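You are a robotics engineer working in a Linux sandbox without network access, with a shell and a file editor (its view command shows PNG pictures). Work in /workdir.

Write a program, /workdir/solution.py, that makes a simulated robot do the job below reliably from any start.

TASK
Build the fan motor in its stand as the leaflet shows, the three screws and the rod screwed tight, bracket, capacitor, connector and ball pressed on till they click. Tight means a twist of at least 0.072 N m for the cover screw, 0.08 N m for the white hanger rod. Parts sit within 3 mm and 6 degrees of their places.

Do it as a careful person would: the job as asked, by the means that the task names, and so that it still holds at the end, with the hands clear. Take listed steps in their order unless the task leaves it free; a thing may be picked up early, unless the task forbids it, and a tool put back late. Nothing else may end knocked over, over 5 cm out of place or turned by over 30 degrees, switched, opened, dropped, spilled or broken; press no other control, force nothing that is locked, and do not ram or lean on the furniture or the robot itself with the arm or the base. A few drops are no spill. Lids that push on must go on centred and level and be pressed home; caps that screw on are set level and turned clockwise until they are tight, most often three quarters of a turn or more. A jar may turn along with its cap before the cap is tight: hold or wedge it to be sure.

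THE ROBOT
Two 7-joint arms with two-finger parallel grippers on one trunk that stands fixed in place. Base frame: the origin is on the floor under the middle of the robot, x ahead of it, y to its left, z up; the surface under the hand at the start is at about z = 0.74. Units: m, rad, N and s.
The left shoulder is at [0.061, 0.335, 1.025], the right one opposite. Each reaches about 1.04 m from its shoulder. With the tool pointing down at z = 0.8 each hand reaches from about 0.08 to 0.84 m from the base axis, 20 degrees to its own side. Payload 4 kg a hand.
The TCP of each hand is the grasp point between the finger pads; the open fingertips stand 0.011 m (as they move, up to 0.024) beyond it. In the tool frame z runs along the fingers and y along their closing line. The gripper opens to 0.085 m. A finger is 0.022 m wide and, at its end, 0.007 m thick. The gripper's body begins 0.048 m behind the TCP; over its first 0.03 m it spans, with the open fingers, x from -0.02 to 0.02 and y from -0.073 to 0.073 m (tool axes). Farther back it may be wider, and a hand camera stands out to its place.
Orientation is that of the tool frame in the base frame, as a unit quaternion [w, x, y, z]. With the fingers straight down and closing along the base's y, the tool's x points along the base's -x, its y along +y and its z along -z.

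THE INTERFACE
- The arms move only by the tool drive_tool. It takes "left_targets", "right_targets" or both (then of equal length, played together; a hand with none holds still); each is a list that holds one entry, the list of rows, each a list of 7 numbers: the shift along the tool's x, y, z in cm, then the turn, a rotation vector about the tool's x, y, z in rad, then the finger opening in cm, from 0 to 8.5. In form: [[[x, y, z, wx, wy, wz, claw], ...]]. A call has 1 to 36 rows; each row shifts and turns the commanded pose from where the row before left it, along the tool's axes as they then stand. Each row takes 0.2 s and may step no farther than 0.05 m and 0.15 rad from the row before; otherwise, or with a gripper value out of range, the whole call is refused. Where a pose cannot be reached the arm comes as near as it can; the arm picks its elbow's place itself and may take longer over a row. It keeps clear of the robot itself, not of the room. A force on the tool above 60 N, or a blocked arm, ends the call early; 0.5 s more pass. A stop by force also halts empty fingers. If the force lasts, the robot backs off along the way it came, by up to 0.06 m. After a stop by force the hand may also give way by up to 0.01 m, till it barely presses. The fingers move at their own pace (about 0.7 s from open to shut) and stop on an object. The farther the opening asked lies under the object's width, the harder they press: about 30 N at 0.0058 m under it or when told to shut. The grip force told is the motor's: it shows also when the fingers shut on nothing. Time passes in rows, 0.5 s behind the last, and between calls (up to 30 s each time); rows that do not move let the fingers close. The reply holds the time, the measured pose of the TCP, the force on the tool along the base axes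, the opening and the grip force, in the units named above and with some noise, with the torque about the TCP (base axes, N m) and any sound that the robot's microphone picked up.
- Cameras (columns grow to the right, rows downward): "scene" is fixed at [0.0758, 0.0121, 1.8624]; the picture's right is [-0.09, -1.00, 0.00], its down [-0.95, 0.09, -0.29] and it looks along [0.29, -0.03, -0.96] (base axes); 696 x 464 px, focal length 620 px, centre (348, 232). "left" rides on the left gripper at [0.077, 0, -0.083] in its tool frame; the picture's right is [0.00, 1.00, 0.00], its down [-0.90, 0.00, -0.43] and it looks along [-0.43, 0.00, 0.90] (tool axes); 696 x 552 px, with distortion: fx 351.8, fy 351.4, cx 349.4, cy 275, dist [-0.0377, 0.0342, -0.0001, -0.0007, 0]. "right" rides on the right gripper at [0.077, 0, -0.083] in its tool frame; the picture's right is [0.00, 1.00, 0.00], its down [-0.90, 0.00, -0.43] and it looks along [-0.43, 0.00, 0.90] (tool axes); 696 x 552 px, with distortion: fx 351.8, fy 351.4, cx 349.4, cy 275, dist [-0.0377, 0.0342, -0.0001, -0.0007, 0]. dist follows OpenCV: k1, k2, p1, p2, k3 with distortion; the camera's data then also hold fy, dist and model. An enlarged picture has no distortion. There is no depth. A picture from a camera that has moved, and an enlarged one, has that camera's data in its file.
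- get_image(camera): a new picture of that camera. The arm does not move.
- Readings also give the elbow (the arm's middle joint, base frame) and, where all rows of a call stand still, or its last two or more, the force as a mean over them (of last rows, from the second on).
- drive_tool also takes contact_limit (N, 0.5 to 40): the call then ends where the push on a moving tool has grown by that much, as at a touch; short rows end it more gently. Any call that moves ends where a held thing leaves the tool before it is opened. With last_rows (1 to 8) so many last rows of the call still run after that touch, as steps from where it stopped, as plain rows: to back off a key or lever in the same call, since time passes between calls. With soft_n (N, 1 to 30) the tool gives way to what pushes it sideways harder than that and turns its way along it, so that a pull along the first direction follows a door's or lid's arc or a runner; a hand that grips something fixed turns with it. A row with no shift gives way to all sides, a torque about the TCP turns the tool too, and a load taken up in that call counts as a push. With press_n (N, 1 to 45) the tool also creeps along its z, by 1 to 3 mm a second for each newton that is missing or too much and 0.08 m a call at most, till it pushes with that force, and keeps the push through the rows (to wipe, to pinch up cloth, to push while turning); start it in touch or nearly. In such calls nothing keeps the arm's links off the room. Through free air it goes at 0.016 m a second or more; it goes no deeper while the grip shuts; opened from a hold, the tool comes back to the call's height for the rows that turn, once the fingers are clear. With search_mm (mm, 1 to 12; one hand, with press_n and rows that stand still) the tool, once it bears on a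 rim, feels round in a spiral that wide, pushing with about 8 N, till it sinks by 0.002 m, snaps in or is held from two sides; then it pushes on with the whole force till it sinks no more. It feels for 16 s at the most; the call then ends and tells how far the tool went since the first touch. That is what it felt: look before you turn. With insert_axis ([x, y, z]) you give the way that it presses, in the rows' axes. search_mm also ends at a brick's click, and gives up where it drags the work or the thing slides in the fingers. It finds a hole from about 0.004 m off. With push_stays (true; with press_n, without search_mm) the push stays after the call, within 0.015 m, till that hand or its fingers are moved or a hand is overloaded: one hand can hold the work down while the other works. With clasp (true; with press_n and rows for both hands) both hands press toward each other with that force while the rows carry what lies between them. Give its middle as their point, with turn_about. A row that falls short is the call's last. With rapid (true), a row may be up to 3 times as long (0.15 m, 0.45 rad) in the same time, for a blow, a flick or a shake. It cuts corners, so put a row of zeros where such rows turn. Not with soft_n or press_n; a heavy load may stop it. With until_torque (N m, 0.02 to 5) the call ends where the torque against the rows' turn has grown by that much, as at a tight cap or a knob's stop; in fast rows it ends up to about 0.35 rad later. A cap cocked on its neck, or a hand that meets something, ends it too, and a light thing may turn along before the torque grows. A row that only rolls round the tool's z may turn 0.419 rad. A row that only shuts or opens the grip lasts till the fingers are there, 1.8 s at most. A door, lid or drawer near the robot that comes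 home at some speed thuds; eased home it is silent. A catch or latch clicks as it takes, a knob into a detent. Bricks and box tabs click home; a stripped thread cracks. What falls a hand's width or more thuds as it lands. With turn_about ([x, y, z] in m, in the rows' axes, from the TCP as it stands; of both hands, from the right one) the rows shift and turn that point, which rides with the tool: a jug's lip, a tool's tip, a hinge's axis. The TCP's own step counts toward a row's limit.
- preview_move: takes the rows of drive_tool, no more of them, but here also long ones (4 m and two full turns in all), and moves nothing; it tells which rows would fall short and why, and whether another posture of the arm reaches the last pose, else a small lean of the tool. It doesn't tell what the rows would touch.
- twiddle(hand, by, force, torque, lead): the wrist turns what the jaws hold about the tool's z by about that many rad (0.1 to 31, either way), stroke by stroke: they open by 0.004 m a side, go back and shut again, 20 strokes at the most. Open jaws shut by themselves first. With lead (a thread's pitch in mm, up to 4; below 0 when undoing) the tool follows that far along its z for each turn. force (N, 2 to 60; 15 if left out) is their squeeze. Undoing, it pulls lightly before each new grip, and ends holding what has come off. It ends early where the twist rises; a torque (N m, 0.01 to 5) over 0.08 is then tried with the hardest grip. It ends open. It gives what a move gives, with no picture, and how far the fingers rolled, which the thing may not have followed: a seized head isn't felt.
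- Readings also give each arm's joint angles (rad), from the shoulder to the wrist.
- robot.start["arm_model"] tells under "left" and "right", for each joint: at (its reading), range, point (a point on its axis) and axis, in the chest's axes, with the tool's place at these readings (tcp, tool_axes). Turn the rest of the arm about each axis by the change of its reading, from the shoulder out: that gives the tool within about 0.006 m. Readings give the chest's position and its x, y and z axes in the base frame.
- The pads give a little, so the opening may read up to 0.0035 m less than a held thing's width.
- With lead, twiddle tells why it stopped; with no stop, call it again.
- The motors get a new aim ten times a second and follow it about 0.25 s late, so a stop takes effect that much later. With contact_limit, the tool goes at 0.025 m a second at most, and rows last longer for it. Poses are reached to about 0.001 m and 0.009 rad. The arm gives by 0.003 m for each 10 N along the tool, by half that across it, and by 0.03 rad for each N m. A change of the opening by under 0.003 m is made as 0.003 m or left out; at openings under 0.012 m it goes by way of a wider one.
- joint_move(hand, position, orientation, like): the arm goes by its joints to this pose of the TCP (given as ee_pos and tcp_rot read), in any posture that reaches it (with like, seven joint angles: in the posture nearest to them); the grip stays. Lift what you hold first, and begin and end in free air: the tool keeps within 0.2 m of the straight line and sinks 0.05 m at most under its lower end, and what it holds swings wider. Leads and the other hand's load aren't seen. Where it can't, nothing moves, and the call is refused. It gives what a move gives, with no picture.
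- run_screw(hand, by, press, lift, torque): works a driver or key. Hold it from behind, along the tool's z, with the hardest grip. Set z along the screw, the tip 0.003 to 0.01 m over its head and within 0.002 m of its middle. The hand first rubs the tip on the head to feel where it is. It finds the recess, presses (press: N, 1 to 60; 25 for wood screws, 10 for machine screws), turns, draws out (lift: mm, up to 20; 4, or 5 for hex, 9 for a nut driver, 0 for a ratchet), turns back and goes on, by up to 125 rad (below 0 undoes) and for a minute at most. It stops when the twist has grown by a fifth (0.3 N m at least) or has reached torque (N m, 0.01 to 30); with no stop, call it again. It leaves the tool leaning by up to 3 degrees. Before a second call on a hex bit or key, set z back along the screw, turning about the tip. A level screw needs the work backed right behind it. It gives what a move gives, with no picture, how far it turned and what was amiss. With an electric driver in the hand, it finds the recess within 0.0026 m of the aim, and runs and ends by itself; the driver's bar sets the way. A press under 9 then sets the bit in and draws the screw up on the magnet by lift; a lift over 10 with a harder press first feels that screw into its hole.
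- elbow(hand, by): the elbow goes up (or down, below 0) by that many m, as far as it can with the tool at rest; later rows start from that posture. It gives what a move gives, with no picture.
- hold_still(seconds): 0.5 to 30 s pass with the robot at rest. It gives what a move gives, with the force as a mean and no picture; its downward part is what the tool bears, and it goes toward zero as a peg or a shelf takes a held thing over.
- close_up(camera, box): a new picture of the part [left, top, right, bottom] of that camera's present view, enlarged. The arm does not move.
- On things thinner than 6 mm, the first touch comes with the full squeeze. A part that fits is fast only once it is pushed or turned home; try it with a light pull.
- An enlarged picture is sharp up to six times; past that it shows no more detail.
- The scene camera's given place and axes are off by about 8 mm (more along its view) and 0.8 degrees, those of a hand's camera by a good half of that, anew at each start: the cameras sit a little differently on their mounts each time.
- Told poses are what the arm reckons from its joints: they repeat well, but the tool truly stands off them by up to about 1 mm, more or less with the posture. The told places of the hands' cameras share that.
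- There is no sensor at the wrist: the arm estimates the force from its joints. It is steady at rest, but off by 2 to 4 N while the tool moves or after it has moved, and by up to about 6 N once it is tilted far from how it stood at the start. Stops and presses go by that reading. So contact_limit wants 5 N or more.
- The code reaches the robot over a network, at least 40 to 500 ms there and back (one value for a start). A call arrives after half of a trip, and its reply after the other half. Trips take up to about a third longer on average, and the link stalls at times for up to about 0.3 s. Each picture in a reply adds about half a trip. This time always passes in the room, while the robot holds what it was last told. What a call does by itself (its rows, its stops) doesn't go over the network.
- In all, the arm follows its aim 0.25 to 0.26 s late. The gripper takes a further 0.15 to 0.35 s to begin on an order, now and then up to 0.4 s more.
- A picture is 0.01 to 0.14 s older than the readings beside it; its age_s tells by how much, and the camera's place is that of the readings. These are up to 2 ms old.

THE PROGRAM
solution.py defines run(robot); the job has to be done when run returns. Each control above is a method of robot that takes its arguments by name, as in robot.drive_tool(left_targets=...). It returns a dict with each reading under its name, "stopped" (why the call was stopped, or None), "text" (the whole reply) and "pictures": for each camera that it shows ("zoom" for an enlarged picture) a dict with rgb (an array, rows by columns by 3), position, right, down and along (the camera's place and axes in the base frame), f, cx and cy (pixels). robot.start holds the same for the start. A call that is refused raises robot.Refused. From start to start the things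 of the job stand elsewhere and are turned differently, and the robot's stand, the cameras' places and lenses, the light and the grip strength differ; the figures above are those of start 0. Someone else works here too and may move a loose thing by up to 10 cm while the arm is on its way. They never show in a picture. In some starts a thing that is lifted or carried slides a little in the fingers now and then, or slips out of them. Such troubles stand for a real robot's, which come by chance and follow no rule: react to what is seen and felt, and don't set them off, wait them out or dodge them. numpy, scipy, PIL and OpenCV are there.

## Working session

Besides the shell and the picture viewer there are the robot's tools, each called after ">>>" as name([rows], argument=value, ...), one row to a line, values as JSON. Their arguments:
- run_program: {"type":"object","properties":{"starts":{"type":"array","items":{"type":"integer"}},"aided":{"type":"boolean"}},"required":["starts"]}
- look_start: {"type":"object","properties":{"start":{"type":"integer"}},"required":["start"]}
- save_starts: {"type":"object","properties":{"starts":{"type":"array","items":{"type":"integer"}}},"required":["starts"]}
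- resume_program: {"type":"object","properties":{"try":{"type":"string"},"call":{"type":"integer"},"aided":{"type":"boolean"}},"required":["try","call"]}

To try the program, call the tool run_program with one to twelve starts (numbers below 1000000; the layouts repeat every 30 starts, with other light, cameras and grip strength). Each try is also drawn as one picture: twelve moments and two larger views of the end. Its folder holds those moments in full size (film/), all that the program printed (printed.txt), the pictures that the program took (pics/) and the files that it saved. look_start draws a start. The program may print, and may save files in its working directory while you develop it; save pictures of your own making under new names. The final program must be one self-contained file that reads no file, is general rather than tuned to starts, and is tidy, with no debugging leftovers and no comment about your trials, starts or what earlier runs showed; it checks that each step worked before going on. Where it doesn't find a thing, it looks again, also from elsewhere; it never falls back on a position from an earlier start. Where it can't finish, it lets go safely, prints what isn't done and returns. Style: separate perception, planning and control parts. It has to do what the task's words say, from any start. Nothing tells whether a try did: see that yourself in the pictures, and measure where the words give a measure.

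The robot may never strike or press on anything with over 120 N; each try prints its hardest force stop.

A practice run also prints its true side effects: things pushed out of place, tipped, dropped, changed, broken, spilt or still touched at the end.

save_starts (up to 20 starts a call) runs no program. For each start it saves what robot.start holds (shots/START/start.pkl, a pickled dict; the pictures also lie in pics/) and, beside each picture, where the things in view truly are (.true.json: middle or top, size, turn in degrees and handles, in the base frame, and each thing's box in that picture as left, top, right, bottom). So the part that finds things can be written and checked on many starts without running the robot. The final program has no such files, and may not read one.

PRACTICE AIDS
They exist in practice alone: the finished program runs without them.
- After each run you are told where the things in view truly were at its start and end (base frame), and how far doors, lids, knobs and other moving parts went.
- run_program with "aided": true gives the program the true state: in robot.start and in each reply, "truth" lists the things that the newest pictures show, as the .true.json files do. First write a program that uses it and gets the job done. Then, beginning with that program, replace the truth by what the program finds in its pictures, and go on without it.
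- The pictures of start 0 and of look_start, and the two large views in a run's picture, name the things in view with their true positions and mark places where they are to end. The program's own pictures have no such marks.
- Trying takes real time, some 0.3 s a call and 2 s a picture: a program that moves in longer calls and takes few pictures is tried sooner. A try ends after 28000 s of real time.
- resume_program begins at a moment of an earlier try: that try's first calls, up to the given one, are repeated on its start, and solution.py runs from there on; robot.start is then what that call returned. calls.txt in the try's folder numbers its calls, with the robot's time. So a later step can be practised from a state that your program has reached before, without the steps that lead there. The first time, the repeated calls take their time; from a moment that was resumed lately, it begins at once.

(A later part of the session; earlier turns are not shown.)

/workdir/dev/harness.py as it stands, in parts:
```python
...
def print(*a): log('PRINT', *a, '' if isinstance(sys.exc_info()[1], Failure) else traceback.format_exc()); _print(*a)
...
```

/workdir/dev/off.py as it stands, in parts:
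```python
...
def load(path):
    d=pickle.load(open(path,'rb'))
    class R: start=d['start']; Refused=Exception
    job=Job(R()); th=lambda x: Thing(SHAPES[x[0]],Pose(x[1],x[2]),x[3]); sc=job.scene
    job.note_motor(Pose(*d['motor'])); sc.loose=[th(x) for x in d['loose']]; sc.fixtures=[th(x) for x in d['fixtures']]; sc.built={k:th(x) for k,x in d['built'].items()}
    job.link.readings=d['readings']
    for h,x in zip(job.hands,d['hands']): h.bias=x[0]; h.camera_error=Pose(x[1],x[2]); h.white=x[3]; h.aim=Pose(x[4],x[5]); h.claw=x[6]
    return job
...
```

>>> run_program(starts=[174,175,176,177,178,179,180,182,186,189,196,202])

```text
start 174: the program ran to its end; ended at 2431 s after 1082 calls; force stops 0; side effects: none; picture: runs/042_start174/film.png
truly, at the start (base frame, m): ball bearing middle [0.438, 0.313, 0.753], turned -90.0 degrees; rotor ring middle [0.503, 0.533, 0.755], turned -90.0 degrees; wound stator middle [0.772, 0.545, 0.792], turned -138.0 degrees; brass spacer middle [0.438, 0.448, 0.753], turned -90.0 degrees; ball bearing middle [0.438, 0.383, 0.753], turned -90.0 degrees; upper motor cover middle [0.617, 0.368, 0.766], turned -90.0 degrees; black collar middle [0.451, -0.185, 0.757], turned -89.0 degrees; white bell cover middle [0.663, -0.028, 0.783], turned -90.0 degrees; cover screw middle [0.438, 0.002, 0.758], turned -90.0 degrees; cover screw middle [0.435, -0.127, 0.752], turned -153.0 degrees; cover screw middle [0.438, -0.068, 0.758], turned -90.0 degrees; clip bracket middle [0.563, -0.018, 0.755], turned -90.0 degrees; black box capacitor middle [0.563, -0.098, 0.761], turned -90.0 degrees; blue connector middle [0.563, -0.251, 0.757], turned -54.0 degrees; white hanger rod middle [0.678, -0.133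, 0.807], turned -90.0 degrees; black hanger ball middle [0.657, -0.186, 0.759], turned 89.0 degrees
truly, at the end (base frame, m): ball bearing middle [0.567, 0.158, 0.763], turned -22.0 degrees; rotor ring middle [0.567, 0.157, 0.781], turned -52.0 degrees; wound stator middle [0.567, 0.158, 0.812], turned -77.0 degrees; brass spacer middle [0.567, 0.158, 0.798], turned -51.0 degrees; ball bearing middle [0.567, 0.157, 0.808], turned -46.0 degrees; upper motor cover middle [0.576, 0.158, 0.799], turned -90.0 degrees; white bell cover middle [0.567, 0.158, 0.859], turned -90.0 degrees; cover screw middle [0.528, 0.09, 0.786], turned -106.0 degrees; clip bracket middle [0.567, 0.158, 0.839], turned -91.0 degrees; white hanger rod middle [0.567, 0.158, 0.905], turned -69.0 degrees; black hanger ball middle [0.567, 0.158, 0.958], turned -71.0 degrees; yellow screwdriver middle [0.495, -0.102, 0.768], turned 90.0 degrees; hanger parts board middle [0.563, -0.133, 0.752], turned -90.0 degrees
stator: the left hand was stopped: stopped in row 1 (left hand): the held thing left the tool; the commanded pose is now the measured one
screw 1: the screw has slipped from the fingers
screw 1: the screw 1 is not on its seat
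screw 1: the screw was not where it had been seen

start 175: the program ran to its end; ended at 1956 s after 923 calls; force stops 0; side effects: none; picture: runs/042_start175/film.png
truly, at the start (base frame, m): ball bearing middle [0.338, 0.263, 0.753], turned -90.0 degrees; rotor ring middle [0.403, 0.483, 0.755], turned -90.0 degrees; wound stator middle [0.553, 0.483, 0.802], turned -90.0 degrees; brass spacer middle [0.293, 0.466, 0.749], turned 98.0 degrees; ball bearing middle [0.338, 0.333, 0.753], turned -90.0 degrees; upper motor cover middle [0.517, 0.318, 0.766], turned -90.0 degrees; black collar middle [0.338, -0.183, 0.757], turned -90.0 degrees; white bell cover middle [0.563, -0.078, 0.783], turned -90.0 degrees; cover screw middle [0.344, -0.282, 0.752], turned -99.0 degrees; cover screw middle [0.355, -0.151, 0.752], turned -176.0 degrees; cover screw middle [0.338, -0.118, 0.758], turned -90.0 degrees; clip bracket middle [0.463, -0.068, 0.755], turned -90.0 degrees; black box capacitor middle [0.463, -0.148, 0.761], turned -90.0 degrees; blue connector middle [0.461, -0.297, 0.757], turned 148.0 degrees; white hanger rod middle [0.578, -0.183, 0.807], turned -90.0 degrees; black hanger ball middle [0.527, -0.311, 0.759], turned -177.0 degrees
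truly, at the end (base frame, m): ball bearing middle [0.468, 0.107, 0.763], turned -32.0 degrees; rotor ring middle [0.468, 0.107, 0.781], turned -50.0 degrees; wound stator middle [0.468, 0.107, 0.812], turned -48.0 degrees; ball bearing middle [0.468, 0.107, 0.808], turned -23.0 degrees; upper motor cover middle [0.477, 0.106, 0.799], turned -90.0 degrees; white bell cover middle [0.468, 0.107, 0.859], turned -170.0 degrees; cover screw middle [0.429, 0.174, 0.786], turned 38.0 degrees; clip bracket middle [0.468, 0.107, 0.839], turned -90.0 degrees; black box capacitor middle [0.468, 0.133, 0.848], turned 90.0 degrees; white hanger rod middle [0.468, 0.107, 0.905], turned -147.0 degrees; black hanger ball middle [0.468, 0.107, 0.958], turned 124.0 degrees; yellow screwdriver middle [0.396, -0.152, 0.768], turned 90.0 degrees; motor parts board middle [0.463, 0.398, 0.75], turned -90.0 degrees; hanger parts board middle [0.463, -0.183, 0.752], turned -90.0 degrees

start 176: the program ran to its end; ended at 2091 s after 1021 calls; force stops 0; side effects: none; picture: runs/042_start176/film.png
truly, at the start (base frame, m): ball bearing middle [0.288, 0.313, 0.753], turned -90.0 degrees; rotor ring middle [0.353, 0.533, 0.755], turned -90.0 degrees; wound stator middle [0.586, 0.534, 0.792], turned 11.0 degrees; brass spacer middle [0.288, 0.448, 0.753], turned -90.0 degrees; ball bearing middle [0.288, 0.383, 0.753], turned -90.0 degrees; upper motor cover middle [0.467, 0.368, 0.766], turned -90.0 degrees; black collar middle [0.272, -0.121, 0.757], turned -141.0 degrees; white bell cover middle [0.513, -0.028, 0.783], turned -90.0 degrees; cover screw middle [0.267, -0.198, 0.752], turned 34.0 degrees; cover screw middle [0.308, -0.174, 0.752],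 turned 70.0 degrees; clip bracket middle [0.413, -0.018, 0.755], turned -90.0 degrees; black box capacitor middle [0.322, -0.236, 0.756], turned 112.0 degrees; blue connector middle [0.409, -0.137, 0.757], turned -61.0 degrees; white hanger rod middle [0.528, -0.133, 0.807], turned -90.0 degrees; black hanger ball middle [0.51, -0.24, 0.759], turned 100.0 degrees; yellow screwdriver middle [0.345, -0.103, 0.768], turned 90.0 degrees
truly, at the end (base frame, m): rotor ring middle [0.417, 0.157, 0.781], turned -90.0 degrees; wound stator middle [0.417, 0.157, 0.812], turned 50.0 degrees; upper motor cover middle [0.426, 0.157, 0.799], turned -90.0 degrees; white bell cover middle [0.418, 0.157, 0.859], turned 10.0 degrees; clip bracket middle [0.417, 0.157, 0.839], turned -90.0 degrees; blue connector middle [0.417, 0.131, 0.844], turned 90.0 degrees; white hanger rod middle [0.417, 0.157, 0.905], turned -171.0 degrees; black hanger ball middle [0.417, 0.157, 0.958], turned 39.0 degrees; yellow screwdriver middle [0.346, -0.095, 0.768], turned 89.0 degrees; motor parts board middle [0.413, 0.448, 0.75], turned -90.0 degrees; hanger parts board middle [0.413, -0.129, 0.752], turned -91.0 degrees
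spacer: the fingers missed the spacer
spacer: the spacer was not where it had been seen

start 177: the program ran to its end; ended at 2034 s after 940 calls; force stops 0; side effects: none; picture: runs/042_start177/film.png
truly, at the start (base frame, m): ball bearing middle [0.438, 0.163, 0.753], turned -90.0 degrees; rotor ring middle [0.503, 0.383, 0.755], turned -90.0 degrees; wound stator middle [0.653, 0.383, 0.802], turned -90.0 degrees; brass spacer middle [0.438, 0.298, 0.753], turned -90.0 degrees; ball bearing middle [0.438, 0.233, 0.753], turned -90.0 degrees; upper motor cover middle [0.617, 0.218, 0.766], turned -90.0 degrees; black collar middle [0.449, -0.348, 0.757], turned 9.0 degrees; white bell cover middle [0.663, -0.178, 0.783], turned -90.0 degrees; cover screw middle [0.413, -0.277, 0.752], turned 175.0 degrees; cover screw middle [0.441, -0.256, 0.752], turned 36.0 degrees; cover screw middle [0.487, -0.13, 0.751], turned -149.0 degrees; clip bracket middle [0.563, -0.168, 0.755], turned -90.0 degrees; black box capacitor middle [0.563, -0.248, 0.761], turned -90.0 degrees; blue connector middle [0.566, -0.359, 0.757], turned 80.0 degrees; white hanger rod middle [0.678, -0.283, 0.807], turned -90.0 degrees; black hanger ball middle [0.684, -0.365, 0.759], turned -54.0 degrees
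truly, at the end (base frame, m): ball bearing middle [0.569, 0.007, 0.763], turned -8.0 degrees; rotor ring middle [0.569, 0.007, 0.781], turned -31.0 degrees; wound stator middle [0.569, 0.007, 0.812], turned -30.0 degrees; brass spacer middle [0.569, 0.007, 0.798], turned -30.0 degrees; ball bearing middle [0.569, 0.007, 0.808], turned -27.0 degrees; upper motor cover middle [0.578, 0.007, 0.799], turned -90.0 degrees; white bell cover middle [0.569, 0.007, 0.859], turned -150.0 degrees; cover screw middle [0.53, 0.074, 0.786], turned 131.0 degrees; cover screw middle [0.647, 0.007, 0.786], turned 18.0 degrees; clip bracket middle [0.569, 0.007, 0.839], turned -90.0 degrees; black box capacitor middle [0.569, 0.033, 0.848], turned 90.0 degrees; white hanger rod middle [0.569, 0.007, 0.905], turned -148.0 degrees; black hanger ball middle [0.569, 0.007, 0.958], turned -113.0 degrees; yellow screwdriver middle [0.496, -0.252, 0.768], turned 90.0 degrees; hanger parts board middle [0.563, -0.283, 0.752], turned -90.0 degrees; motor parts board middle [0.563, 0.298, 0.75], turned -90.0 degrees
screw 2: the right hand was stopped: stopped in row 4 (right hand): the held thing left the tool; the commanded pose is now the measured one

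start 178: the program ran to its end; ended at 2025 s after 1014 calls; force stops 0; side effects: none; picture: runs/042_start178/film.png
truly, at the start (base frame, m): ball bearing middle [0.288, 0.263, 0.753], turned -90.0 degrees; rotor ring middle [0.353, 0.483, 0.755], turned -90.0 degrees; wound stator middle [0.503, 0.483, 0.802], turned -90.0 degrees; brass spacer middle [0.403, 0.574, 0.75], turned 155.0 degrees; ball bearing middle [0.288, 0.333, 0.753], turned -90.0 degrees; upper motor cover middle [0.467, 0.318, 0.766], turned -90.0 degrees; black collar middle [0.293, -0.213, 0.757], turned 55.0 degrees; white bell cover middle [0.513, -0.078, 0.783], turned -90.0 degrees; cover screw middle [0.331, -0.027, 0.752], turned 163.0 degrees; cover screw middle [0.311, -0.162, 0.752], turned 5.0 degrees; cover screw middle [0.288, -0.118, 0.758], turned -90.0 degrees; clip bracket middle [0.413, -0.068, 0.755], turned -90.0 degrees; black box capacitor middle [0.413, -0.148, 0.761], turned -90.0 degrees; blue connector middle [0.417, -0.312, 0.757], turned 56.0 degrees; white hanger rod middle [0.528, -0.183, 0.807], turned -90.0 degrees; black hanger ball middle [0.46, -0.23, 0.759], turned 141.0 degrees
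truly, at the end (base frame, m): rotor ring middle [0.419, 0.108, 0.781], turned -88.0 degrees; wound stator middle [0.419, 0.108, 0.812], turned -48.0 degrees; brass spacer middle [0.419, 0.108, 0.798], turned 120.0 degrees; upper motor cover middle [0.427, 0.108, 0.799], turned -89.0 degrees; white bell cover middle [0.419, 0.108, 0.859], turned -170.0 degrees; cover screw middle [0.379, 0.175, 0.786], turned 136.0 degrees; clip bracket middle [0.419, 0.108, 0.839], turned -89.0 degrees; white hanger rod middle [0.419, 0.108, 0.905], turned -148.0 degrees; black hanger ball middle [0.419, 0.108, 0.958], turned 83.0 degrees; yellow screwdriver middle [0.346, -0.152, 0.768], turned 90.0 degrees; motor parts board middle [0.413, 0.399, 0.75], turned -90.0 degrees; hanger parts board middle [0.413, -0.183, 0.752], turned -90.0 degrees
screw 2: the screw was not where it had been seen

start 179: the program ran to its end; ended at 1854 s after 897 calls; force stops 0; side effects: none; picture: runs/042_start179/film.png
truly, at the start (base frame, m): ball bearing middle [0.388, 0.163, 0.753], turned -90.0 degrees; rotor ring middle [0.453, 0.383, 0.755], turned -90.0 degrees; wound stator middle [0.603, 0.383, 0.802], turned -90.0 degrees; brass spacer middle [0.608, 0.482, 0.745], turned 1.0 degrees; ball bearing middle [0.388, 0.233, 0.753], turned -90.0 degrees; upper motor cover middle [0.567, 0.218, 0.766], turned -90.0 degrees; black collar middle [0.388, -0.283, 0.757], turned -90.0 degrees; white bell cover middle [0.613, -0.178, 0.783], turned -90.0 degrees; cover screw middle [0.404, -0.329, 0.752], turned 179.0 degrees; cover screw middle [0.427, -0.131, 0.751], turned -18.0 degrees; cover screw middle [0.388, -0.218, 0.758], turned -90.0 degrees; clip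 bracket middle [0.513, -0.168, 0.755], turned -90.0 degrees; black box capacitor middle [0.513, -0.248, 0.761], turned -90.0 degrees; blue connector middle [0.464, -0.393, 0.757], turned 90.0 degrees; white hanger rod middle [0.628, -0.283, 0.807], turned -90.0 degrees; black hanger ball middle [0.623, -0.411, 0.759], turned -89.0 degrees
truly, at the end (base frame, m): ball bearing middle [0.518, 0.008, 0.808], turned -9.0 degrees; rotor ring middle [0.518, 0.008, 0.781], turned -31.0 degrees; wound stator middle [0.518, 0.008, 0.812], turned -31.0 degrees; brass spacer middle [0.518, 0.008, 0.798], turned -40.0 degrees; ball bearing middle [0.518, 0.008, 0.763], turned -34.0 degrees; upper motor cover middle [0.527, 0.008, 0.799], turned -90.0 degrees; white bell cover middle [0.518, 0.009, 0.859], turned -150.0 degrees; cover screw middle [0.479, 0.076, 0.786], turned 151.0 degrees; clip bracket middle [0.518, 0.008, 0.839], turned -90.0 degrees; white hanger rod middle [0.518, 0.008, 0.905], turned -150.0 degrees; black hanger ball middle [0.518, 0.008, 0.958], turned -130.0 degrees; yellow screwdriver middle [0.446, -0.253, 0.768], turned 90.0 degrees; motor parts board middle [0.513, 0.298, 0.75], turned -90.0 degrees; hanger parts board middle [0.513, -0.283, 0.752], turned -90.0 degrees

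start 180: the program ran to its end; ended at 2220 s after 896 calls; force stops 0; side effects: none; picture: runs/042_start180/film.png
truly, at the start (base frame, m): ball bearing middle [0.338, 0.163, 0.753], turned -90.0 degrees; rotor ring middle [0.403, 0.383, 0.755], turned -90.0 degrees; wound stator middle [0.634, 0.405, 0.792], turned 64.0 degrees; brass spacer middle [0.338, 0.298, 0.753], turned -90.0 degrees; ball bearing middle [0.338, 0.233, 0.753], turned -90.0 degrees; upper motor cover middle [0.517, 0.218, 0.766], turned -90.0 degrees; black collar middle [0.339, -0.338, 0.757], turned 119.0 degrees; white bell cover middle [0.563, -0.178, 0.783], turned -90.0 degrees; cover screw middle [0.401, -0.124, 0.752], turned 44.0 degrees; cover screw middle [0.338, -0.183, 0.758], turned -90.0 degrees; cover screw middle [0.324, -0.245, 0.752], turned 39.0 degrees; clip bracket middle [0.463, -0.168, 0.755], turned -90.0 degrees; black box capacitor middle [0.463, -0.248, 0.761], turned -90.0 degrees; blue connector middle [0.514, -0.264, 0.757], turned -25.0 degrees; white hanger rod middle [0.578, -0.283, 0.807], turned -90.0 degrees; black hanger ball middle [0.596, -0.419, 0.759], turned -119.0 degrees
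truly, at the end (base frame, m): rotor ring middle [0.468, 0.007, 0.781], turned -31.0 degrees; wound stator middle [0.468, 0.007, 0.812], turned 104.0 degrees; upper motor cover middle [0.478, 0.007, 0.799], turned -90.0 degrees; white bell cover middle [0.468, 0.007, 0.859], turned -150.0 degrees; cover screw middle [0.429, 0.074, 0.786], turned 151.0 degrees; clip bracket middle [0.468, 0.007, 0.839], turned -90.0 degrees; white hanger rod middle [0.468, 0.007, 0.905], turned -149.0 degrees; black hanger ball middle [0.468, 0.007, 0.958], turned -160.0 degrees; yellow screwdriver middle [0.396, -0.252, 0.768], turned 90.0 degrees; motor parts board middle [0.463, 0.298, 0.75], turned -90.0 degrees; hanger parts board middle [0.463, -0.283, 0.752], turned -90.0 degrees

start 182: the program ran to its end; ended at 2644 s after 1126 calls; force stops 0; side effects: none; picture: runs/042_start182/film.png
truly, at the start (base frame, m): ball bearing middle [0.438, 0.263, 0.753], turned -90.0 degrees; rotor ring middle [0.503, 0.483, 0.755], turned -90.0 degrees; wound stator middle [0.733, 0.475, 0.796], turned 114.0 degrees; brass spacer middle [0.397, 0.471, 0.75], turned -136.0 degrees; ball bearing middle [0.438, 0.333, 0.753], turned -90.0 degrees; upper motor cover middle [0.617, 0.318, 0.766], turned -90.0 degrees; black collar middle [0.413, -0.073, 0.757], turned 139.0 degrees; white bell cover middle [0.663, -0.078, 0.783], turned -90.0 degrees; cover screw middle [0.551, -0.142, 0.752], turned 83.0 degrees; cover screw middle [0.422, -0.226, 0.752], turned -91.0 degrees; cover screw middle [0.443, -0.199, 0.752], turned -3.0 degrees; clip bracket middle [0.563, -0.068, 0.755], turned -90.0 degrees; black box capacitor middle [0.443, -0.252, 0.756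], turned 84.0 degrees; blue connector middle [0.567, -0.3, 0.757], turned -87.0 degrees; white hanger rod middle [0.678, -0.183, 0.807], turned -90.0 degrees; black hanger ball middle [0.639, -0.287, 0.759], turned 11.0 degrees
truly, at the end (base frame, m): ball bearing middle [0.569, 0.108, 0.763], turned -33.0 degrees; rotor ring middle [0.569, 0.108, 0.781], turned -69.0 degrees; wound stator middle [0.569, 0.108, 0.812], turned 164.0 degrees; brass spacer middle [0.569, 0.107, 0.798], turned -106.0 degrees; ball bearing middle [0.569, 0.108, 0.808], turned -28.0 degrees; upper motor cover middle [0.578, 0.108, 0.799], turned -90.0 degrees; black collar middle [0.569, 0.108, 0.823], turned -120.0 degrees; white bell cover middle [0.569, 0.107, 0.859], turned -70.0 degrees; cover screw middle [0.647, 0.108, 0.786], turned 34.0 degrees; cover screw middle [0.53, 0.04, 0.786], turned 20.0 degrees; cover screw middle [0.53, 0.175, 0.786], turned 135.0 degrees; clip bracket middle [0.569, 0.108, 0.839], turned -90.0 degrees; black box capacitor middle [0.569, 0.134, 0.848], turned -89.0 degrees; blue connector middle [0.569, 0.082, 0.844], turned 90.0 degrees; white hanger rod middle [0.569, 0.108, 0.905], turned -109.0 degrees; black hanger ball middle [0.569, 0.108, 0.958], turned 32.0 degrees
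spacer: the fingers met something at the spacer
screw 2: the right hand was stopped: stopped in row 4 (right hand): the held thing left the tool; the commanded pose is now the measured one
screw 2: the right hand was stopped: stopped in row 4 (right hand): the held thing left the tool; the commanded pose is now the measured one
screw 2: the right hand was stopped: stopped in row 4 (right hand): the held thing left the tool; the commanded pose is now the measured one
capacitor: there is no free way to [ 0.559 -0.194  0.873]
capacitor: there is no free way to [ 0.583 -0.231  0.873]

start 186: the program ran to its end; ended at 1975 s after 966 calls; force stops 0; side effects: none; picture: runs/042_start186/film.png
truly, at the start (base frame, m): ball bearing middle [0.338, 0.113, 0.753], turned -90.0 degrees; rotor ring middle [0.403, 0.333, 0.755], turned -90.0 degrees; wound stator middle [0.553, 0.333, 0.802], turned -90.0 degrees; brass spacer middle [0.289, 0.379, 0.745], turned 70.0 degrees; ball bearing middle [0.338, 0.183, 0.753], turned -90.0 degrees; upper motor cover middle [0.517, 0.168, 0.766], turned -90.0 degrees; black collar middle [0.333, -0.415, 0.757], turned 94.0 degrees; white bell cover middle [0.563, -0.228, 0.783], turned -90.0 degrees; cover screw middle [0.371, -0.435, 0.752], turned -144.0 degrees; cover screw middle [0.342, -0.359, 0.752], turned -147.0 degrees; clip bracket middle [0.463, -0.218, 0.755], turned -90.0 degrees; black box capacitor middle [0.328, -0.307, 0.756], turned 5.0 degrees; blue connector middle [0.499, -0.398, 0.757], turned 32.0 degrees; white hanger rod middle [0.578, -0.333, 0.807], turned -90.0 degrees; black hanger ball middle [0.562, -0.419, 0.759], turned -109.0 degrees; lower motor cover middle [0.477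, -0.043, 0.766], turned -90.0 degrees
truly, at the end (base frame, m): rotor ring middle [0.469, -0.043, 0.781], turned -32.0 degrees; wound stator middle [0.469, -0.043, 0.812], turned -31.0 degrees; upper motor cover middle [0.478, -0.043, 0.799], turned -90.0 degrees; white bell cover middle [0.469, -0.043, 0.859], turned -151.0 degrees; cover screw middle [0.43, 0.024, 0.786], turned 104.0 degrees; cover screw middle [0.43, -0.111, 0.786], turned 34.0 degrees; clip bracket middle [0.469, -0.043, 0.839], turned -91.0 degrees; blue connector middle [0.468, -0.069, 0.844], turned 89.0 degrees; white hanger rod middle [0.469, -0.043, 0.905], turned -150.0 degrees; black hanger ball middle [0.469, -0.043, 0.958], turned -150.0 degrees; yellow screwdriver middle [0.395, -0.302, 0.768], turned 90.0 degrees; motor parts board middle [0.463, 0.248, 0.75], turned -90.0 degrees; hanger parts board middle [0.463, -0.333, 0.752], turned -90.0 degrees
collar: the right hand was stopped: stopped in row 9 (right hand): the held thing left the tool; the commanded pose is now the measured one

start 189: the program ran to its end; ended at 2241 s after 1056 calls; force stops 0; side effects: none; picture: runs/042_start189/film.png
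truly, at the start (base frame, m): ball bearing middle [0.288, 0.263, 0.753], turned -90.0 degrees; rotor ring middle [0.353, 0.483, 0.755], turned -90.0 degrees; wound stator middle [0.503, 0.483, 0.802], turned -90.0 degrees; brass spacer middle [0.288, 0.398, 0.753], turned -90.0 degrees; ball bearing middle [0.288, 0.333, 0.753], turned -90.0 degrees; upper motor cover middle [0.467, 0.318, 0.766], turned -90.0 degrees; black collar middle [0.273, -0.158, 0.757], turned -35.0 degrees; white bell cover middle [0.513, -0.078, 0.783], turned -90.0 degrees; clip bracket middle [0.413, -0.068, 0.755], turned -90.0 degrees; black box capacitor middle [0.396, -0.141, 0.756], turned 61.0 degrees; blue connector middle [0.355, -0.299, 0.757], turned 75.0 degrees; white hanger rod middle [0.528, -0.183, 0.807], turned -90.0 degrees; black hanger ball middle [0.537, -0.246, 0.759], turned 52.0 degrees; hanger parts board middle [0.413, -0.183, 0.752], turned -90.0 degrees; yellow screwdriver middle [0.345, -0.153, 0.768], turned 90.0 degrees; motor parts board middle [0.413, 0.398, 0.75], turned -90.0 degrees
truly, at the end (base frame, m): rotor ring middle [0.419, 0.108, 0.781], turned -87.0 degrees; wound stator middle [0.419, 0.108, 0.812], turned -48.0 degrees; upper motor cover middle [0.428, 0.108, 0.799], turned -90.0 degrees; white bell cover middle [0.419, 0.108, 0.859], turned -171.0 degrees; clip bracket middle [0.419, 0.108, 0.839], turned -90.0 degrees; white hanger rod middle [0.419, 0.108, 0.905], turned -148.0 degrees; black hanger ball middle [0.419, 0.108, 0.958], turned -7.0 degrees; yellow screwdriver middle [0.346, -0.152, 0.768], turned 90.0 degrees; motor parts board middle [0.413, 0.398, 0.75], turned -90.0 degrees; hanger parts board middle [0.413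, -0.183, 0.752], turned -90.0 degrees
screw 2: the right hand was stopped: stopped in row 4 (right hand): the held thing left the tool; the commanded pose is now the measured one
screw 2: the right hand was stopped: stopped in row 4 (right hand): the held thing left the tool; the commanded pose is now the measured one

start 196: the program ran to its end; ended at 2172 s after 969 calls; force stops 0; side effects: none; picture: runs/042_start196/film.png
truly, at the start (base frame, m): ball bearing middle [0.294, 0.476, 0.751], turned -157.0 degrees; rotor ring middle [0.403, 0.483, 0.755], turned -90.0 degrees; wound stator middle [0.637, 0.517, 0.792], turned 49.0 degrees; brass spacer middle [0.338, 0.398, 0.753], turned -90.0 degrees; ball bearing middle [0.338, 0.333, 0.753], turned -90.0 degrees; upper motor cover middle [0.517, 0.318, 0.766], turned -90.0 degrees; black collar middle [0.336, -0.163, 0.757], turned -156.0 degrees; white bell cover middle [0.563, -0.078, 0.783], turned -90.0 degrees; cover screw middle [0.335, -0.261, 0.752], turned -10.0 degrees; cover screw middle [0.338, -0.083, 0.758], turned -90.0 degrees; cover screw middle [0.35, -0.018, 0.752], turned 166.0 degrees; clip bracket middle [0.463, -0.068, 0.755], turned -90.0 degrees; black box capacitor middle [0.443, -0.138, 0.756], turned -103.0 degrees; blue connector middle [0.583, -0.285, 0.757], turned 18.0 degrees; white hanger rod middle [0.578, -0.183, 0.807], turned -90.0 degrees; black hanger ball middle [0.508, -0.24, 0.759], turned -8.0 degrees
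truly, at the end (base frame, m): ball bearing middle [0.469, 0.107, 0.808], turned -45.0 degrees; rotor ring middle [0.468, 0.106, 0.781], turned -50.0 degrees; wound stator middle [0.469, 0.107, 0.812], turned 90.0 degrees; brass spacer middle [0.469, 0.107, 0.798], turned -51.0 degrees; ball bearing middle [0.469, 0.107, 0.763], turned -20.0 degrees; upper motor cover middle [0.477, 0.107, 0.799], turned -90.0 degrees; white bell cover middle [0.469, 0.107, 0.859], turned -165.0 degrees; cover screw middle [0.429, 0.039, 0.786], turned 77.0 degrees; clip bracket middle [0.469, 0.107, 0.839], turned -89.0 degrees; white hanger rod middle [0.469, 0.107, 0.905], turned -148.0 degrees; black hanger ball middle [0.469, 0.107, 0.958], turned -65.0 degrees; yellow screwdriver middle [0.396, -0.152, 0.768], turned 90.0 degrees; motor parts board middle [0.463, 0.398, 0.75], turned -90.0 degrees; hanger parts board middle [0.463, -0.183, 0.752], turned -90.0 degrees
upper bearing: the left hand was stopped: stopped in row 6 (left hand): the held thing left the tool; the commanded pose is now the measured one
screw 2: the right hand was stopped: stopped in row 4 (right hand): the held thing left the tool; the commanded pose is now the measured one

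start 202: the program ran to its end; ended at 2031 s after 996 calls; force stops 0; side effects: none; picture: runs/042_start202/film.png
truly, at the start (base frame, m): ball bearing middle [0.438, 0.163, 0.753], turned -90.0 degrees; rotor ring middle [0.503, 0.383, 0.755], turned -90.0 degrees; wound stator middle [0.653, 0.383, 0.802], turned -90.0 degrees; brass spacer middle [0.58, 0.482, 0.745], turned -93.0 degrees; ball bearing middle [0.409, 0.397, 0.753], turned 180.0 degrees; upper motor cover middle [0.617, 0.218, 0.766], turned -90.0 degrees; black collar middle [0.423, -0.333, 0.757], turned 56.0 degrees; white bell cover middle [0.663, -0.178, 0.783], turned -90.0 degrees; cover screw middle [0.424, -0.286, 0.752], turned -68.0 degrees; cover screw middle [0.448, -0.286, 0.752], turned -79.0 degrees; cover screw middle [0.579, -0.259, 0.752], turned 48.0 degrees; clip bracket middle [0.563, -0.168, 0.755], turned -90.0 degrees; black box capacitor middle [0.443, -0.252, 0.756], turned 71.0 degrees; blue connector middle [0.645, -0.388, 0.757], turned 30.0 degrees; white hanger rod middle [0.678, -0.283, 0.807], turned -90.0 degrees; black hanger ball middle [0.58, -0.402, 0.759], turned 83.0 degrees
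truly, at the end (base frame, m): ball bearing middle [0.568, 0.008, 0.763], turned -95.0 degrees; rotor ring middle [0.567, 0.007, 0.781], turned -31.0 degrees; wound stator middle [0.568, 0.008, 0.812], turned -29.0 degrees; brass spacer middle [0.568, 0.008, 0.798], turned -131.0 degrees; ball bearing middle [0.567, 0.007, 0.808], turned -136.0 degrees; upper motor cover middle [0.576, 0.007, 0.799], turned -91.0 degrees; white bell cover middle [0.568, 0.008, 0.859], turned -170.0 degrees; cover screw middle [0.529, 0.075, 0.786], turned 117.0 degrees; cover screw middle [0.645, 0.007, 0.786], turned 19.0 degrees; clip bracket middle [0.568, 0.008, 0.839], turned -89.0 degrees; black box capacitor middle [0.567, 0.034, 0.848], turned -89.0 degrees; white hanger rod middle [0.568, 0.008, 0.905], turned -148.0 degrees; black hanger ball middle [0.568, 0.008, 0.958], turned 44.0 degrees; yellow screwdriver middle [0.496, -0.252, 0.768], turned 90.0 degrees; motor parts board middle [0.563, 0.298, 0.75], turned -90.0 degrees
lower bearing: the bearing has moved
lower bearing: the bearing was not where it had been seen
```

```bash
cd /workdir; python3 dev/last.py 042 | tail -3; grep -n "CAPACITOR\|CONNECTOR" src/c_parts.py src/e_planning.py | head -30; cat dev/last.py
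```

```text
12
src/c_parts.py:93:CAPACITOR = Shape(
src/c_parts.py:101:CONNECTOR = Shape(
src/e_planning.py:297:    CAPACITOR: [Hold(34, (10, 14), bearings=ACROSS_X, shifts=(0, -5, 5))],
src/e_planning.py:298:    CONNECTOR: [Hold(28, (8.5, 11), bearings=ACROSS_X, shifts=(0, -5, 5))],
src/e_planning.py:310:    CAPACITOR: [Hold(34, (8, 10), (0, -6), bearings=ACROSS_X, leans=55)],
src/e_planning.py:311:    CONNECTOR: [Hold(28, (8, 10), (0, -4.5), bearings=ACROSS_X, leans=55)],
src/e_planning.py:316:    CAPACITOR: [Hold(16, (16, 20), (6, 0), bearings=ACROSS_Y, leans=55)],
src/e_planning.py:317:    CONNECTOR: [Hold(16, (12, 16), (4.5, 0), bearings=ACROSS_Y, leans=55)],
src/e_planning.py:323:    CAPACITOR: [Hold(16, (16,), bearings=ACROSS_Y)],
src/e_planning.py:324:    CONNECTOR: [Hold(16, (10,), bearings=ACROSS_Y)],
src/e_planning.py:339:    (CAPACITOR, UPRIGHT): [Hold(16, (12, 18), bearings=ACROSS_Y, shifts=(0, -10, 10))],
src/e_planning.py:340:    (CAPACITOR, FALLEN): [Hold(34, (3, 8, 11), bearings=ACROSS_X, shifts=(0, -10, 10, -16, 16)),
src/e_planning.py:342:    (CONNECTOR, UPRIGHT): [Hold(16, (8, 12), bearings=ACROSS_Y, shifts=(0, -10, 10))],
src/e_planning.py:343:    (CONNECTOR, FALLEN): [Hold(18, (3, 8, 11), bearings=ACROSS_Y, shifts=(0, -10, 10))],
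src/e_planning.py:344:    (CONNECTOR, OVERTURNED): [Hold(28, (8, 12), bearings=ACROSS_X, shifts=(0, -6, 6))],
src/e_planning.py:553:          COLLAR: (17.5, 18), BRACKET: (25, 3), CAPACITOR: (0, 26), CONNECTOR: (0, 18), ROD: (0, 118), BALL: (20, 22)}
src/e_planning.py:659:        Step('capacitor', CAPACITOR, 'bracket', (0, 26, 3), 9, 4, 4, 'snap'),
src/e_planning.py:660:        Step('connector', CONNECTOR, 'bracket', (0, -26, 3), 9, 4, 4, 'snap'),
# last.py PREFIX : for each run, the pictures of the rod's inspection (the last ones of the motor before the bell is fetched)
exec(open('/workdir/dev/lib.py').read())
import re
ims=[]
for d in sorted(glob.glob(f'/workdir/runs/{sys.argv[1]}_*')):
    run=d.split('/')[-1]; fs=picfiles(run)
    tw=[int(l.split()[0]) for l in open(d+'/calls.txt') if 'twiddle' in l]
    if not tw: continue
    c=min(k for k in fs if k>tw[-1])
    im=cv2.resize(cv2.imread(fs[c]+'.png'),None,fx=.55,fy=.55,interpolation=cv2.INTER_AREA); cv2.putText(im,run[9:],(4,20),0,0.7,(0,255,255),2); ims.append(im)
n=4
while len(ims)%n: ims.append(ims[0]*0)
cv2.imwrite('/tmp/m.png',np.vstack([np.hstack(ims[i:i+n]) for i in range(0,len(ims),n)])); print(len(ims))
```

View /tmp/m.png

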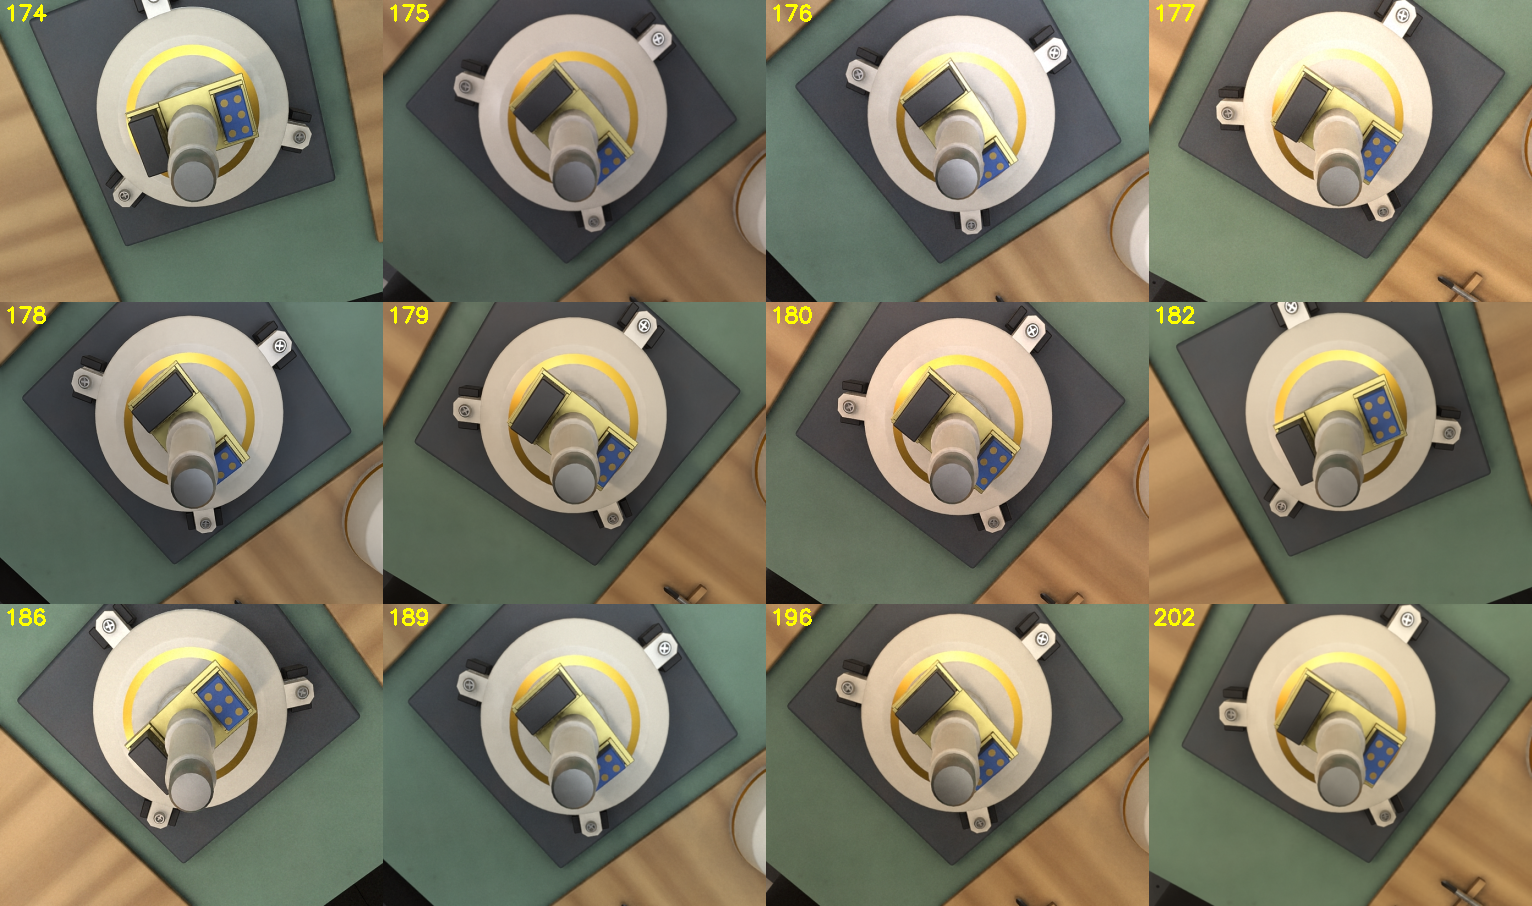

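```bash
cd /workdir; ls runs/042_start176 | head; sed -n 1,6p runs/042_start176/calls.txt | cut -c1-260; sed -n 88,110p src/c_parts.py; sed -n 640,668p src/e_planning.py; grep -n "snapped" src/f_control.py; ls dev | tr '\n' ' '; ls *.png 2>/dev/null
```

```text
calls.txt
film
film.png
pics
printed.txt
solution.py
1 7.8 s joint_move
2 15.8 s joint_move
3 16.9 s drive_tool
4 19.9 s drive_tool
5 20.1 s close_up
6 24.9 s drive_tool
    paints=[('lime', True, spots([-15, 15], [-10, 0, 10], [3])), ('lime', True, spots([-8, 8], [-26, 26], [3])),
            ('lime', False, band(3, 48))],
    underside=[('lime', True, spots([-15, 15], [-32, -16, 0, 16, 32], [0])), ('lime', False, band(0, 48))],
    turns=1, lies=[Pose(), lying(X, 180, 7, 7)], leans=12)

CAPACITOR = Shape(
    'capacitor', [Block((-17, 17), (-8, 8), (0, 26))],
    edges=[box_edges(16.8, 7.8, 0.3, 25.6)],
    paints=[('black', True, spots([-14, -7, 0, 7, 14], [-5, 5], [26]))]
    + [('black', False, spots([x], [0], [8, 13, 18])) for x in (-25, 25)],
    underside=[('black', True, spots([-14, -7, 0, 7, 14], [-5, 5], [0])), ('black', False, band(13, 28))],
    turns=2, lies=[Pose(), lying(X, 90, 8, 13), lying(X, 180, 13, 13), lying(Y, 90, 17, 13)], leans=20)

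CONNECTOR = Shape(
    'connector', [Block((-14, 14), (-8, 8), (0, 18))],
    edges=[box_edges(13.8, 7.8, 0.3, 17.6)] + [circle(2.2, 18, x, y) for x in (-9, 0, 9) for y in (-4, 4)],
    paints=[('blue', True, spots([-12.5, -4.5, 4.5, 12.5], [-5, 0, 5], [18])), ('blue', False, band(9, 24))],
    underside=[('blue', True, spots([x], [-4, 4], [0])) for x in (-9, 9)] + [('blue', False, band(9, 24))],
    turns=2, lies=[Pose(), lying(X, 90, 8, 9), lying(X, 180, 9, 9), lying(Y, 90, 14, 9)], leans=20)

ROD = Shape(
    'rod', [Turned((7.5, 0), (14, 0), (14, 30), (10.9, 30), (10.9, 100), (9, 100), (9, 117), (7.9, 118), (0, 118),
                   (0, 25), (7.5, 25))],
# A step of the leaflet. The part is set on its mate, at that offset (mm), and enters at the height of the mouth.
# It counts as in when it stops within the entry above its seat; from within the drop it slides in by itself.
Step = namedtuple('Step', 'name shape mate offset mouth entry drop finish')


def leaflet_steps():
    holes = [EAR_RADIUS / MM * heading(angle) for angle in EAR_ANGLES]
    screws = [Step(f'screw {number}', SCREW, 'upper cover', (x, y, -4.7), 10.3, 7.5, 7.5, 'tighten screw')
              for number, (x, y, _) in enumerate(holes, 1)]
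    return [
        Step('lower bearing', BEARING, 'lower cover', (0, 0, -23.5), -16, 6, 6, None),
        Step('rotor ring', RING, 'lower cover', (0, 0, -7), 0, 8, 8, None),
        Step('stator', STATOR, 'lower bearing', (0, 0, 2.5), 23, 2.5, 2.5, None),
        Step('spacer', SPACER, 'stator', (0, 0, 33), 104, 2.5, 50, None),
        Step('upper bearing', BEARING, 'stator', (0, 0, 43), 104, 2.5, 40, None),
        Step('upper cover', UPPER_COVER, 'lower cover', (0, 0, 0), 72, 2.5, 5, 'square'),
        *screws,
        Step('collar', COLLAR, 'stator', (0, 0, 54), 104, 2, 30, None),
        Step('bracket', BRACKET, 'stator', (0, 0, 72), 104, 4, 12, 'snap'),
        Step('capacitor', CAPACITOR, 'bracket', (0, 26, 3), 9, 4, 4, 'snap'),
        Step('connector', CONNECTOR, 'bracket', (0, -26, 3), 9, 4, 4, 'snap'),
        Step('rod', ROD, 'stator', (0, 0, 87), 104, 12, 12, 'tighten rod'),
        Step('bell', BELL, 'rod', (0, 0, -23), 118, 18, 50, None),
        Step('ball', BALL, 'rod', (0, 0, 100), 118, 6, 6, 'snap'),
    ]


def seat_of(step, scene):
    """Where a part is to end: under the place where it enters its mate, and square with the motor."""
17:        self.robot, self.readings, self.snapped = robot, robot.start, False
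24:        self.snapped |= any('heard' in line and ('snap' in line or 'click' in line)
ana0.py arm1.py arm2.py base0.py cal.pkl cal0.py cal1.py cal2.py cal3.py calL.pkl calR.pkl close.py col.py dry.py ev.py exset.py final_039.py final_042.py geo.py harness.py jl.py kin.py last.py lg lib.py m.py mech.py mk.sh names.py off.py ov.py plain.py pre2.py prof.py prof2.py rad.py raw.py rect.py resurvey.py scenes scr.py show.py stand.py sub.py surv.py t_collect.py x_tumble.py x_twid.py x_twist.py 
```

View /workdir/runs/042_start176/film.png

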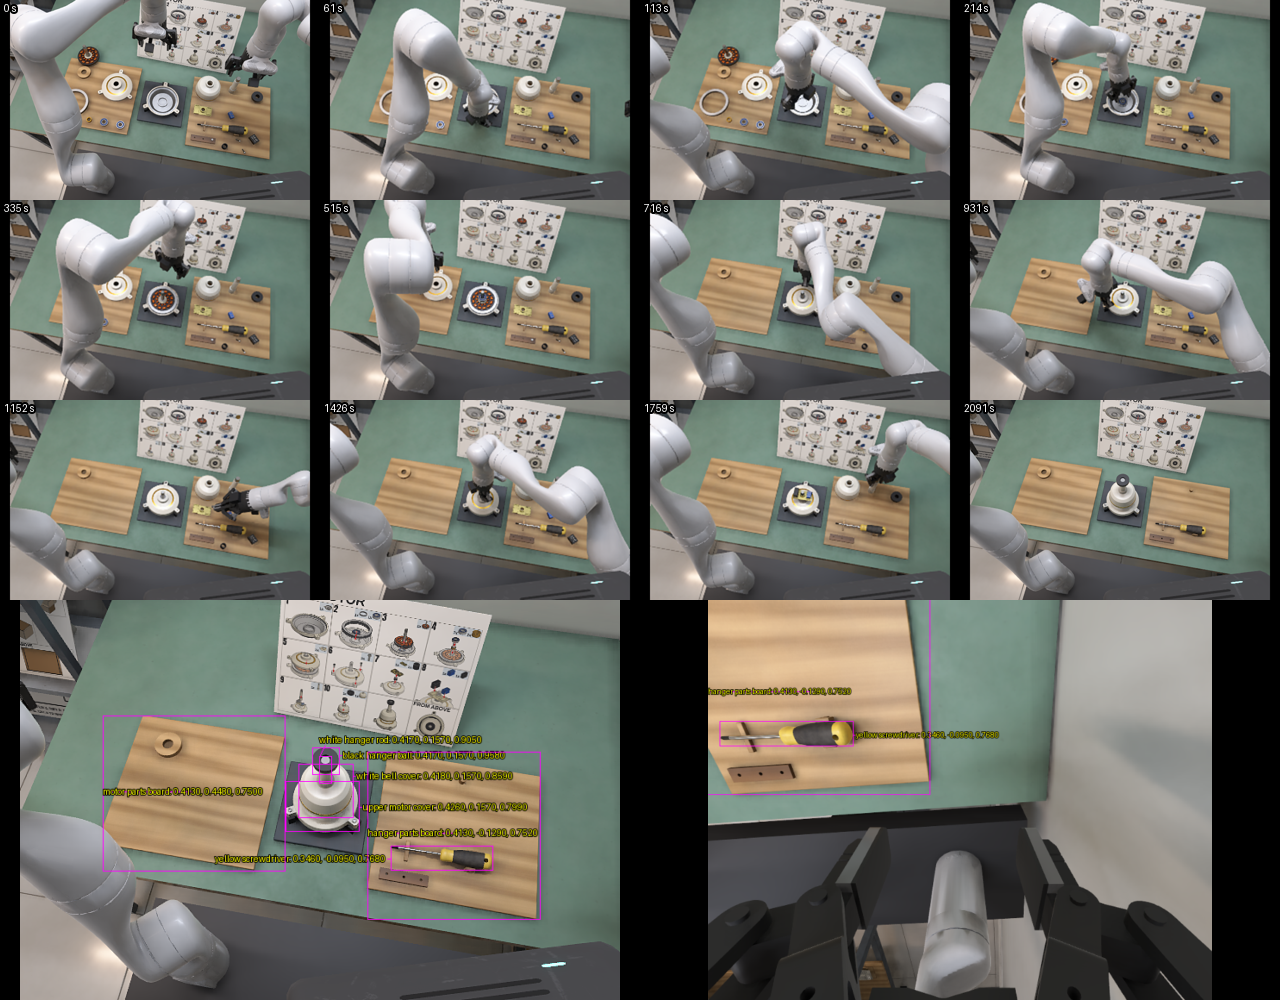

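```bash
cd /workdir; grep -n -A32 "^def turned_by_its_print" src/d_perception.py; ls start0 start0/pics shots 2>/dev/null | head -40; python3 - <<'E'
import json,glob
for f in sorted(glob.glob('/workdir/shots/0/pics/*.true.json'))[:1]:
    d=json.load(open(f))
    for t in (d if isinstance(d,list) else d.get('things',d)):
        if 'capac' in str(t) or 'connector' in str(t): print(t)
E
```

```text
458:def turned_by_its_print(thing, views):
459-    """The capacitor's larger line of print is the one nearer to its top."""
460-    view, side = max(itertools.product(views, (-1, 1)), key=lambda pair: facing(pair[0], thing, pair[1] * Y))
461-    face = spots(np.arange(-13, 13, 0.25), [8 * side], np.linspace(3, 23, 100))
462-    ink = sample(view.rgb[..., 1], view.project(thing.pose @ face)).reshape(-1, 100).std(0)
463-    rows = np.flatnonzero(ink > 0.5 * ink.max())
464-    return thing if np.diff(rows, append=0).argmax() < len(rows) / 2 else turned_over(thing, Y, np.pi)
465-
466-
467-def turned_by_its_contacts(thing, views):
468-    """The connector's long faces differ only in the contacts on its top, which are specks that are less blue than
469-    their surroundings. Where the views show none, the top is a face that they do not show."""
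470-    face = spots(np.arange(-11, 12), np.arange(-6, 7), [18])
471-
472-    def contacts(trial):
473-        view = max(views, key=lambda view: facing(view, trial, Z))
474-        if facing(view, trial, Z) < 0.25:
475-            return 0.06 + 0.01 * evidence(CONNECTOR, trial.pose, views)
476-        blueness = cv2.GaussianBlur(np.log((view.rgb[..., 2] + 8) / (view.rgb[..., 0] + 8)), (0, 0), 1)
477-        patch = np.ones((int(5.5 * MM / view.pixel_size(trial.middle)),) * 2, np.uint8)
478-        specks = np.float32(cv2.morphologyEx(blueness, cv2.MORPH_BLACKHAT, patch) > 0.35)
479-        return sample(specks, view.project(trial.pose @ face)).mean()
480-
481-    return max((turned_over(thing, X, k * np.pi / 2) for k in range(4)), key=contacts)
482-
483-
484-class Ground:
485-    """The top of the bench and of the boards near a thing: what does not show green is taken for a board."""
486-
487-    def __init__(self, view, point, bench):
488-        self.bench, self.low = bench, point[:2] - 50 * MM
489-        cells = grid(self.low, self.low + 100 * MM, MM) + Z * (bench + BOARD_HEIGHT)
490-        bare = sample(view.colour('green'), view.project(cells)).reshape(101, 101) > 0.5
shots:
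0
1
10
11
12
13
14
15
16
17
18
19
2
20
21
22
23
24
25
26
27
28
29
3
4
5
6
7
8
9

start0:
pics

start0/pics:
000_left.json
000_left.png
000_right.json
000_right.png
{'name': 'black box capacitor', 'centre': [0.463, -0.248, 0.761], 'size': [0.016, 0.034, 0.026], 'yaw': -90.0, 'tilt': 0, 'foot_top_z': [0.748, 0.774], 'box': [4, 183, 50, 219]}
{'name': 'blue connector', 'centre': [0.514, -0.264, 0.757], 'size': [0.016, 0.028, 0.018], 'yaw': -25.0, 'tilt': 0, 'foot_top_z': [0.748, 0.766], 'box': [16, 230, 54, 255]}
```

```bash
cd /workdir; cat dev/x_twist.py; echo ------; cat dev/x_twid.py; echo ------; grep -l -i "twist\|moment" runs/*/printed.txt runs/*/log.txt 2>/dev/null | head -20
```

```text
_nip = Job.nip_screw
def nip(job, hand, tool_at, middle):
    r = _nip(job, hand, tool_at, middle)
    if not LAST.get('tw'):
        LAST['tw'] = 1; screw = tool_at.args[0]; out = []
        st = [screw_tool(screw, 0, middle + a, 0.3 * MM) for a in np.linspace(0.2, -0.2, 5)]
        for k in range(3):
            hand.move(st[0].shifted(Z * 5 * MM)); hand.move(st[0]); hand.play([0.0, *st[1:]]); a = float(hand.reading('moment')[2]); o = hand.opening; g = float(hand.reading('gripper_force'))
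            hand.set_claw(16 * MM); out.append(round(a - float(hand.reading('moment')[2]), 3))
        hand.move(hand.aim.shifted(Z * 0.015)); log('  slip twist', out, mm(o), 'grip', g)
    return r
Job.nip_screw = nip
------
_play = Hand.play
def play(h, poses, rest=0, **o):
    r = _play(h, poses, rest, **o)
    if o.get('rapid'): log('   stroke', r, peek(h))
    return r
Hand.play = play
_nip = Job.nip_screw
NIPS = []
def nip(job, hand, screw, middle):
    r = _nip(job, hand, screw, middle); NIPS.append(r)
    if r and NIPS.count(True) == 1:
        tw = Hand.twiddle
        for t in (0.12, 0.16, 0.22, 0.3):
            Hand.twiddle = lambda h, a, q: tw(h, a, t)
            _nip(job, hand, screw, middle)
        Hand.twiddle = tw
    return r
Job.nip_screw = nip
_wind = Job.wind_screw
def wind(job, hand, t, f, l, turns):
    _wind(job, hand, t, f, l, turns - 2 if turns > 4 and True in NIPS else turns)
Job.wind_screw = wind
------
runs/004_start0/printed.txt
runs/006_start0/printed.txt
runs/009_start0/printed.txt
runs/010_start0/printed.txt
runs/011_start0/printed.txt
runs/016_start0/printed.txt
runs/019_start0/printed.txt
runs/025_start0/log.txt
runs/026_start0/log.txt
runs/026_start6/log.txt
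runs/028_start0/log.txt
runs/029_start4/log.txt
runs/029_start5/log.txt
runs/030_start0/log.txt
runs/031_start1/log.txt
runs/031_start2/log.txt
runs/031_start7/log.txt
runs/031_start8/log.txt
runs/032_start33/log.txt
runs/032_start34/log.txt
```

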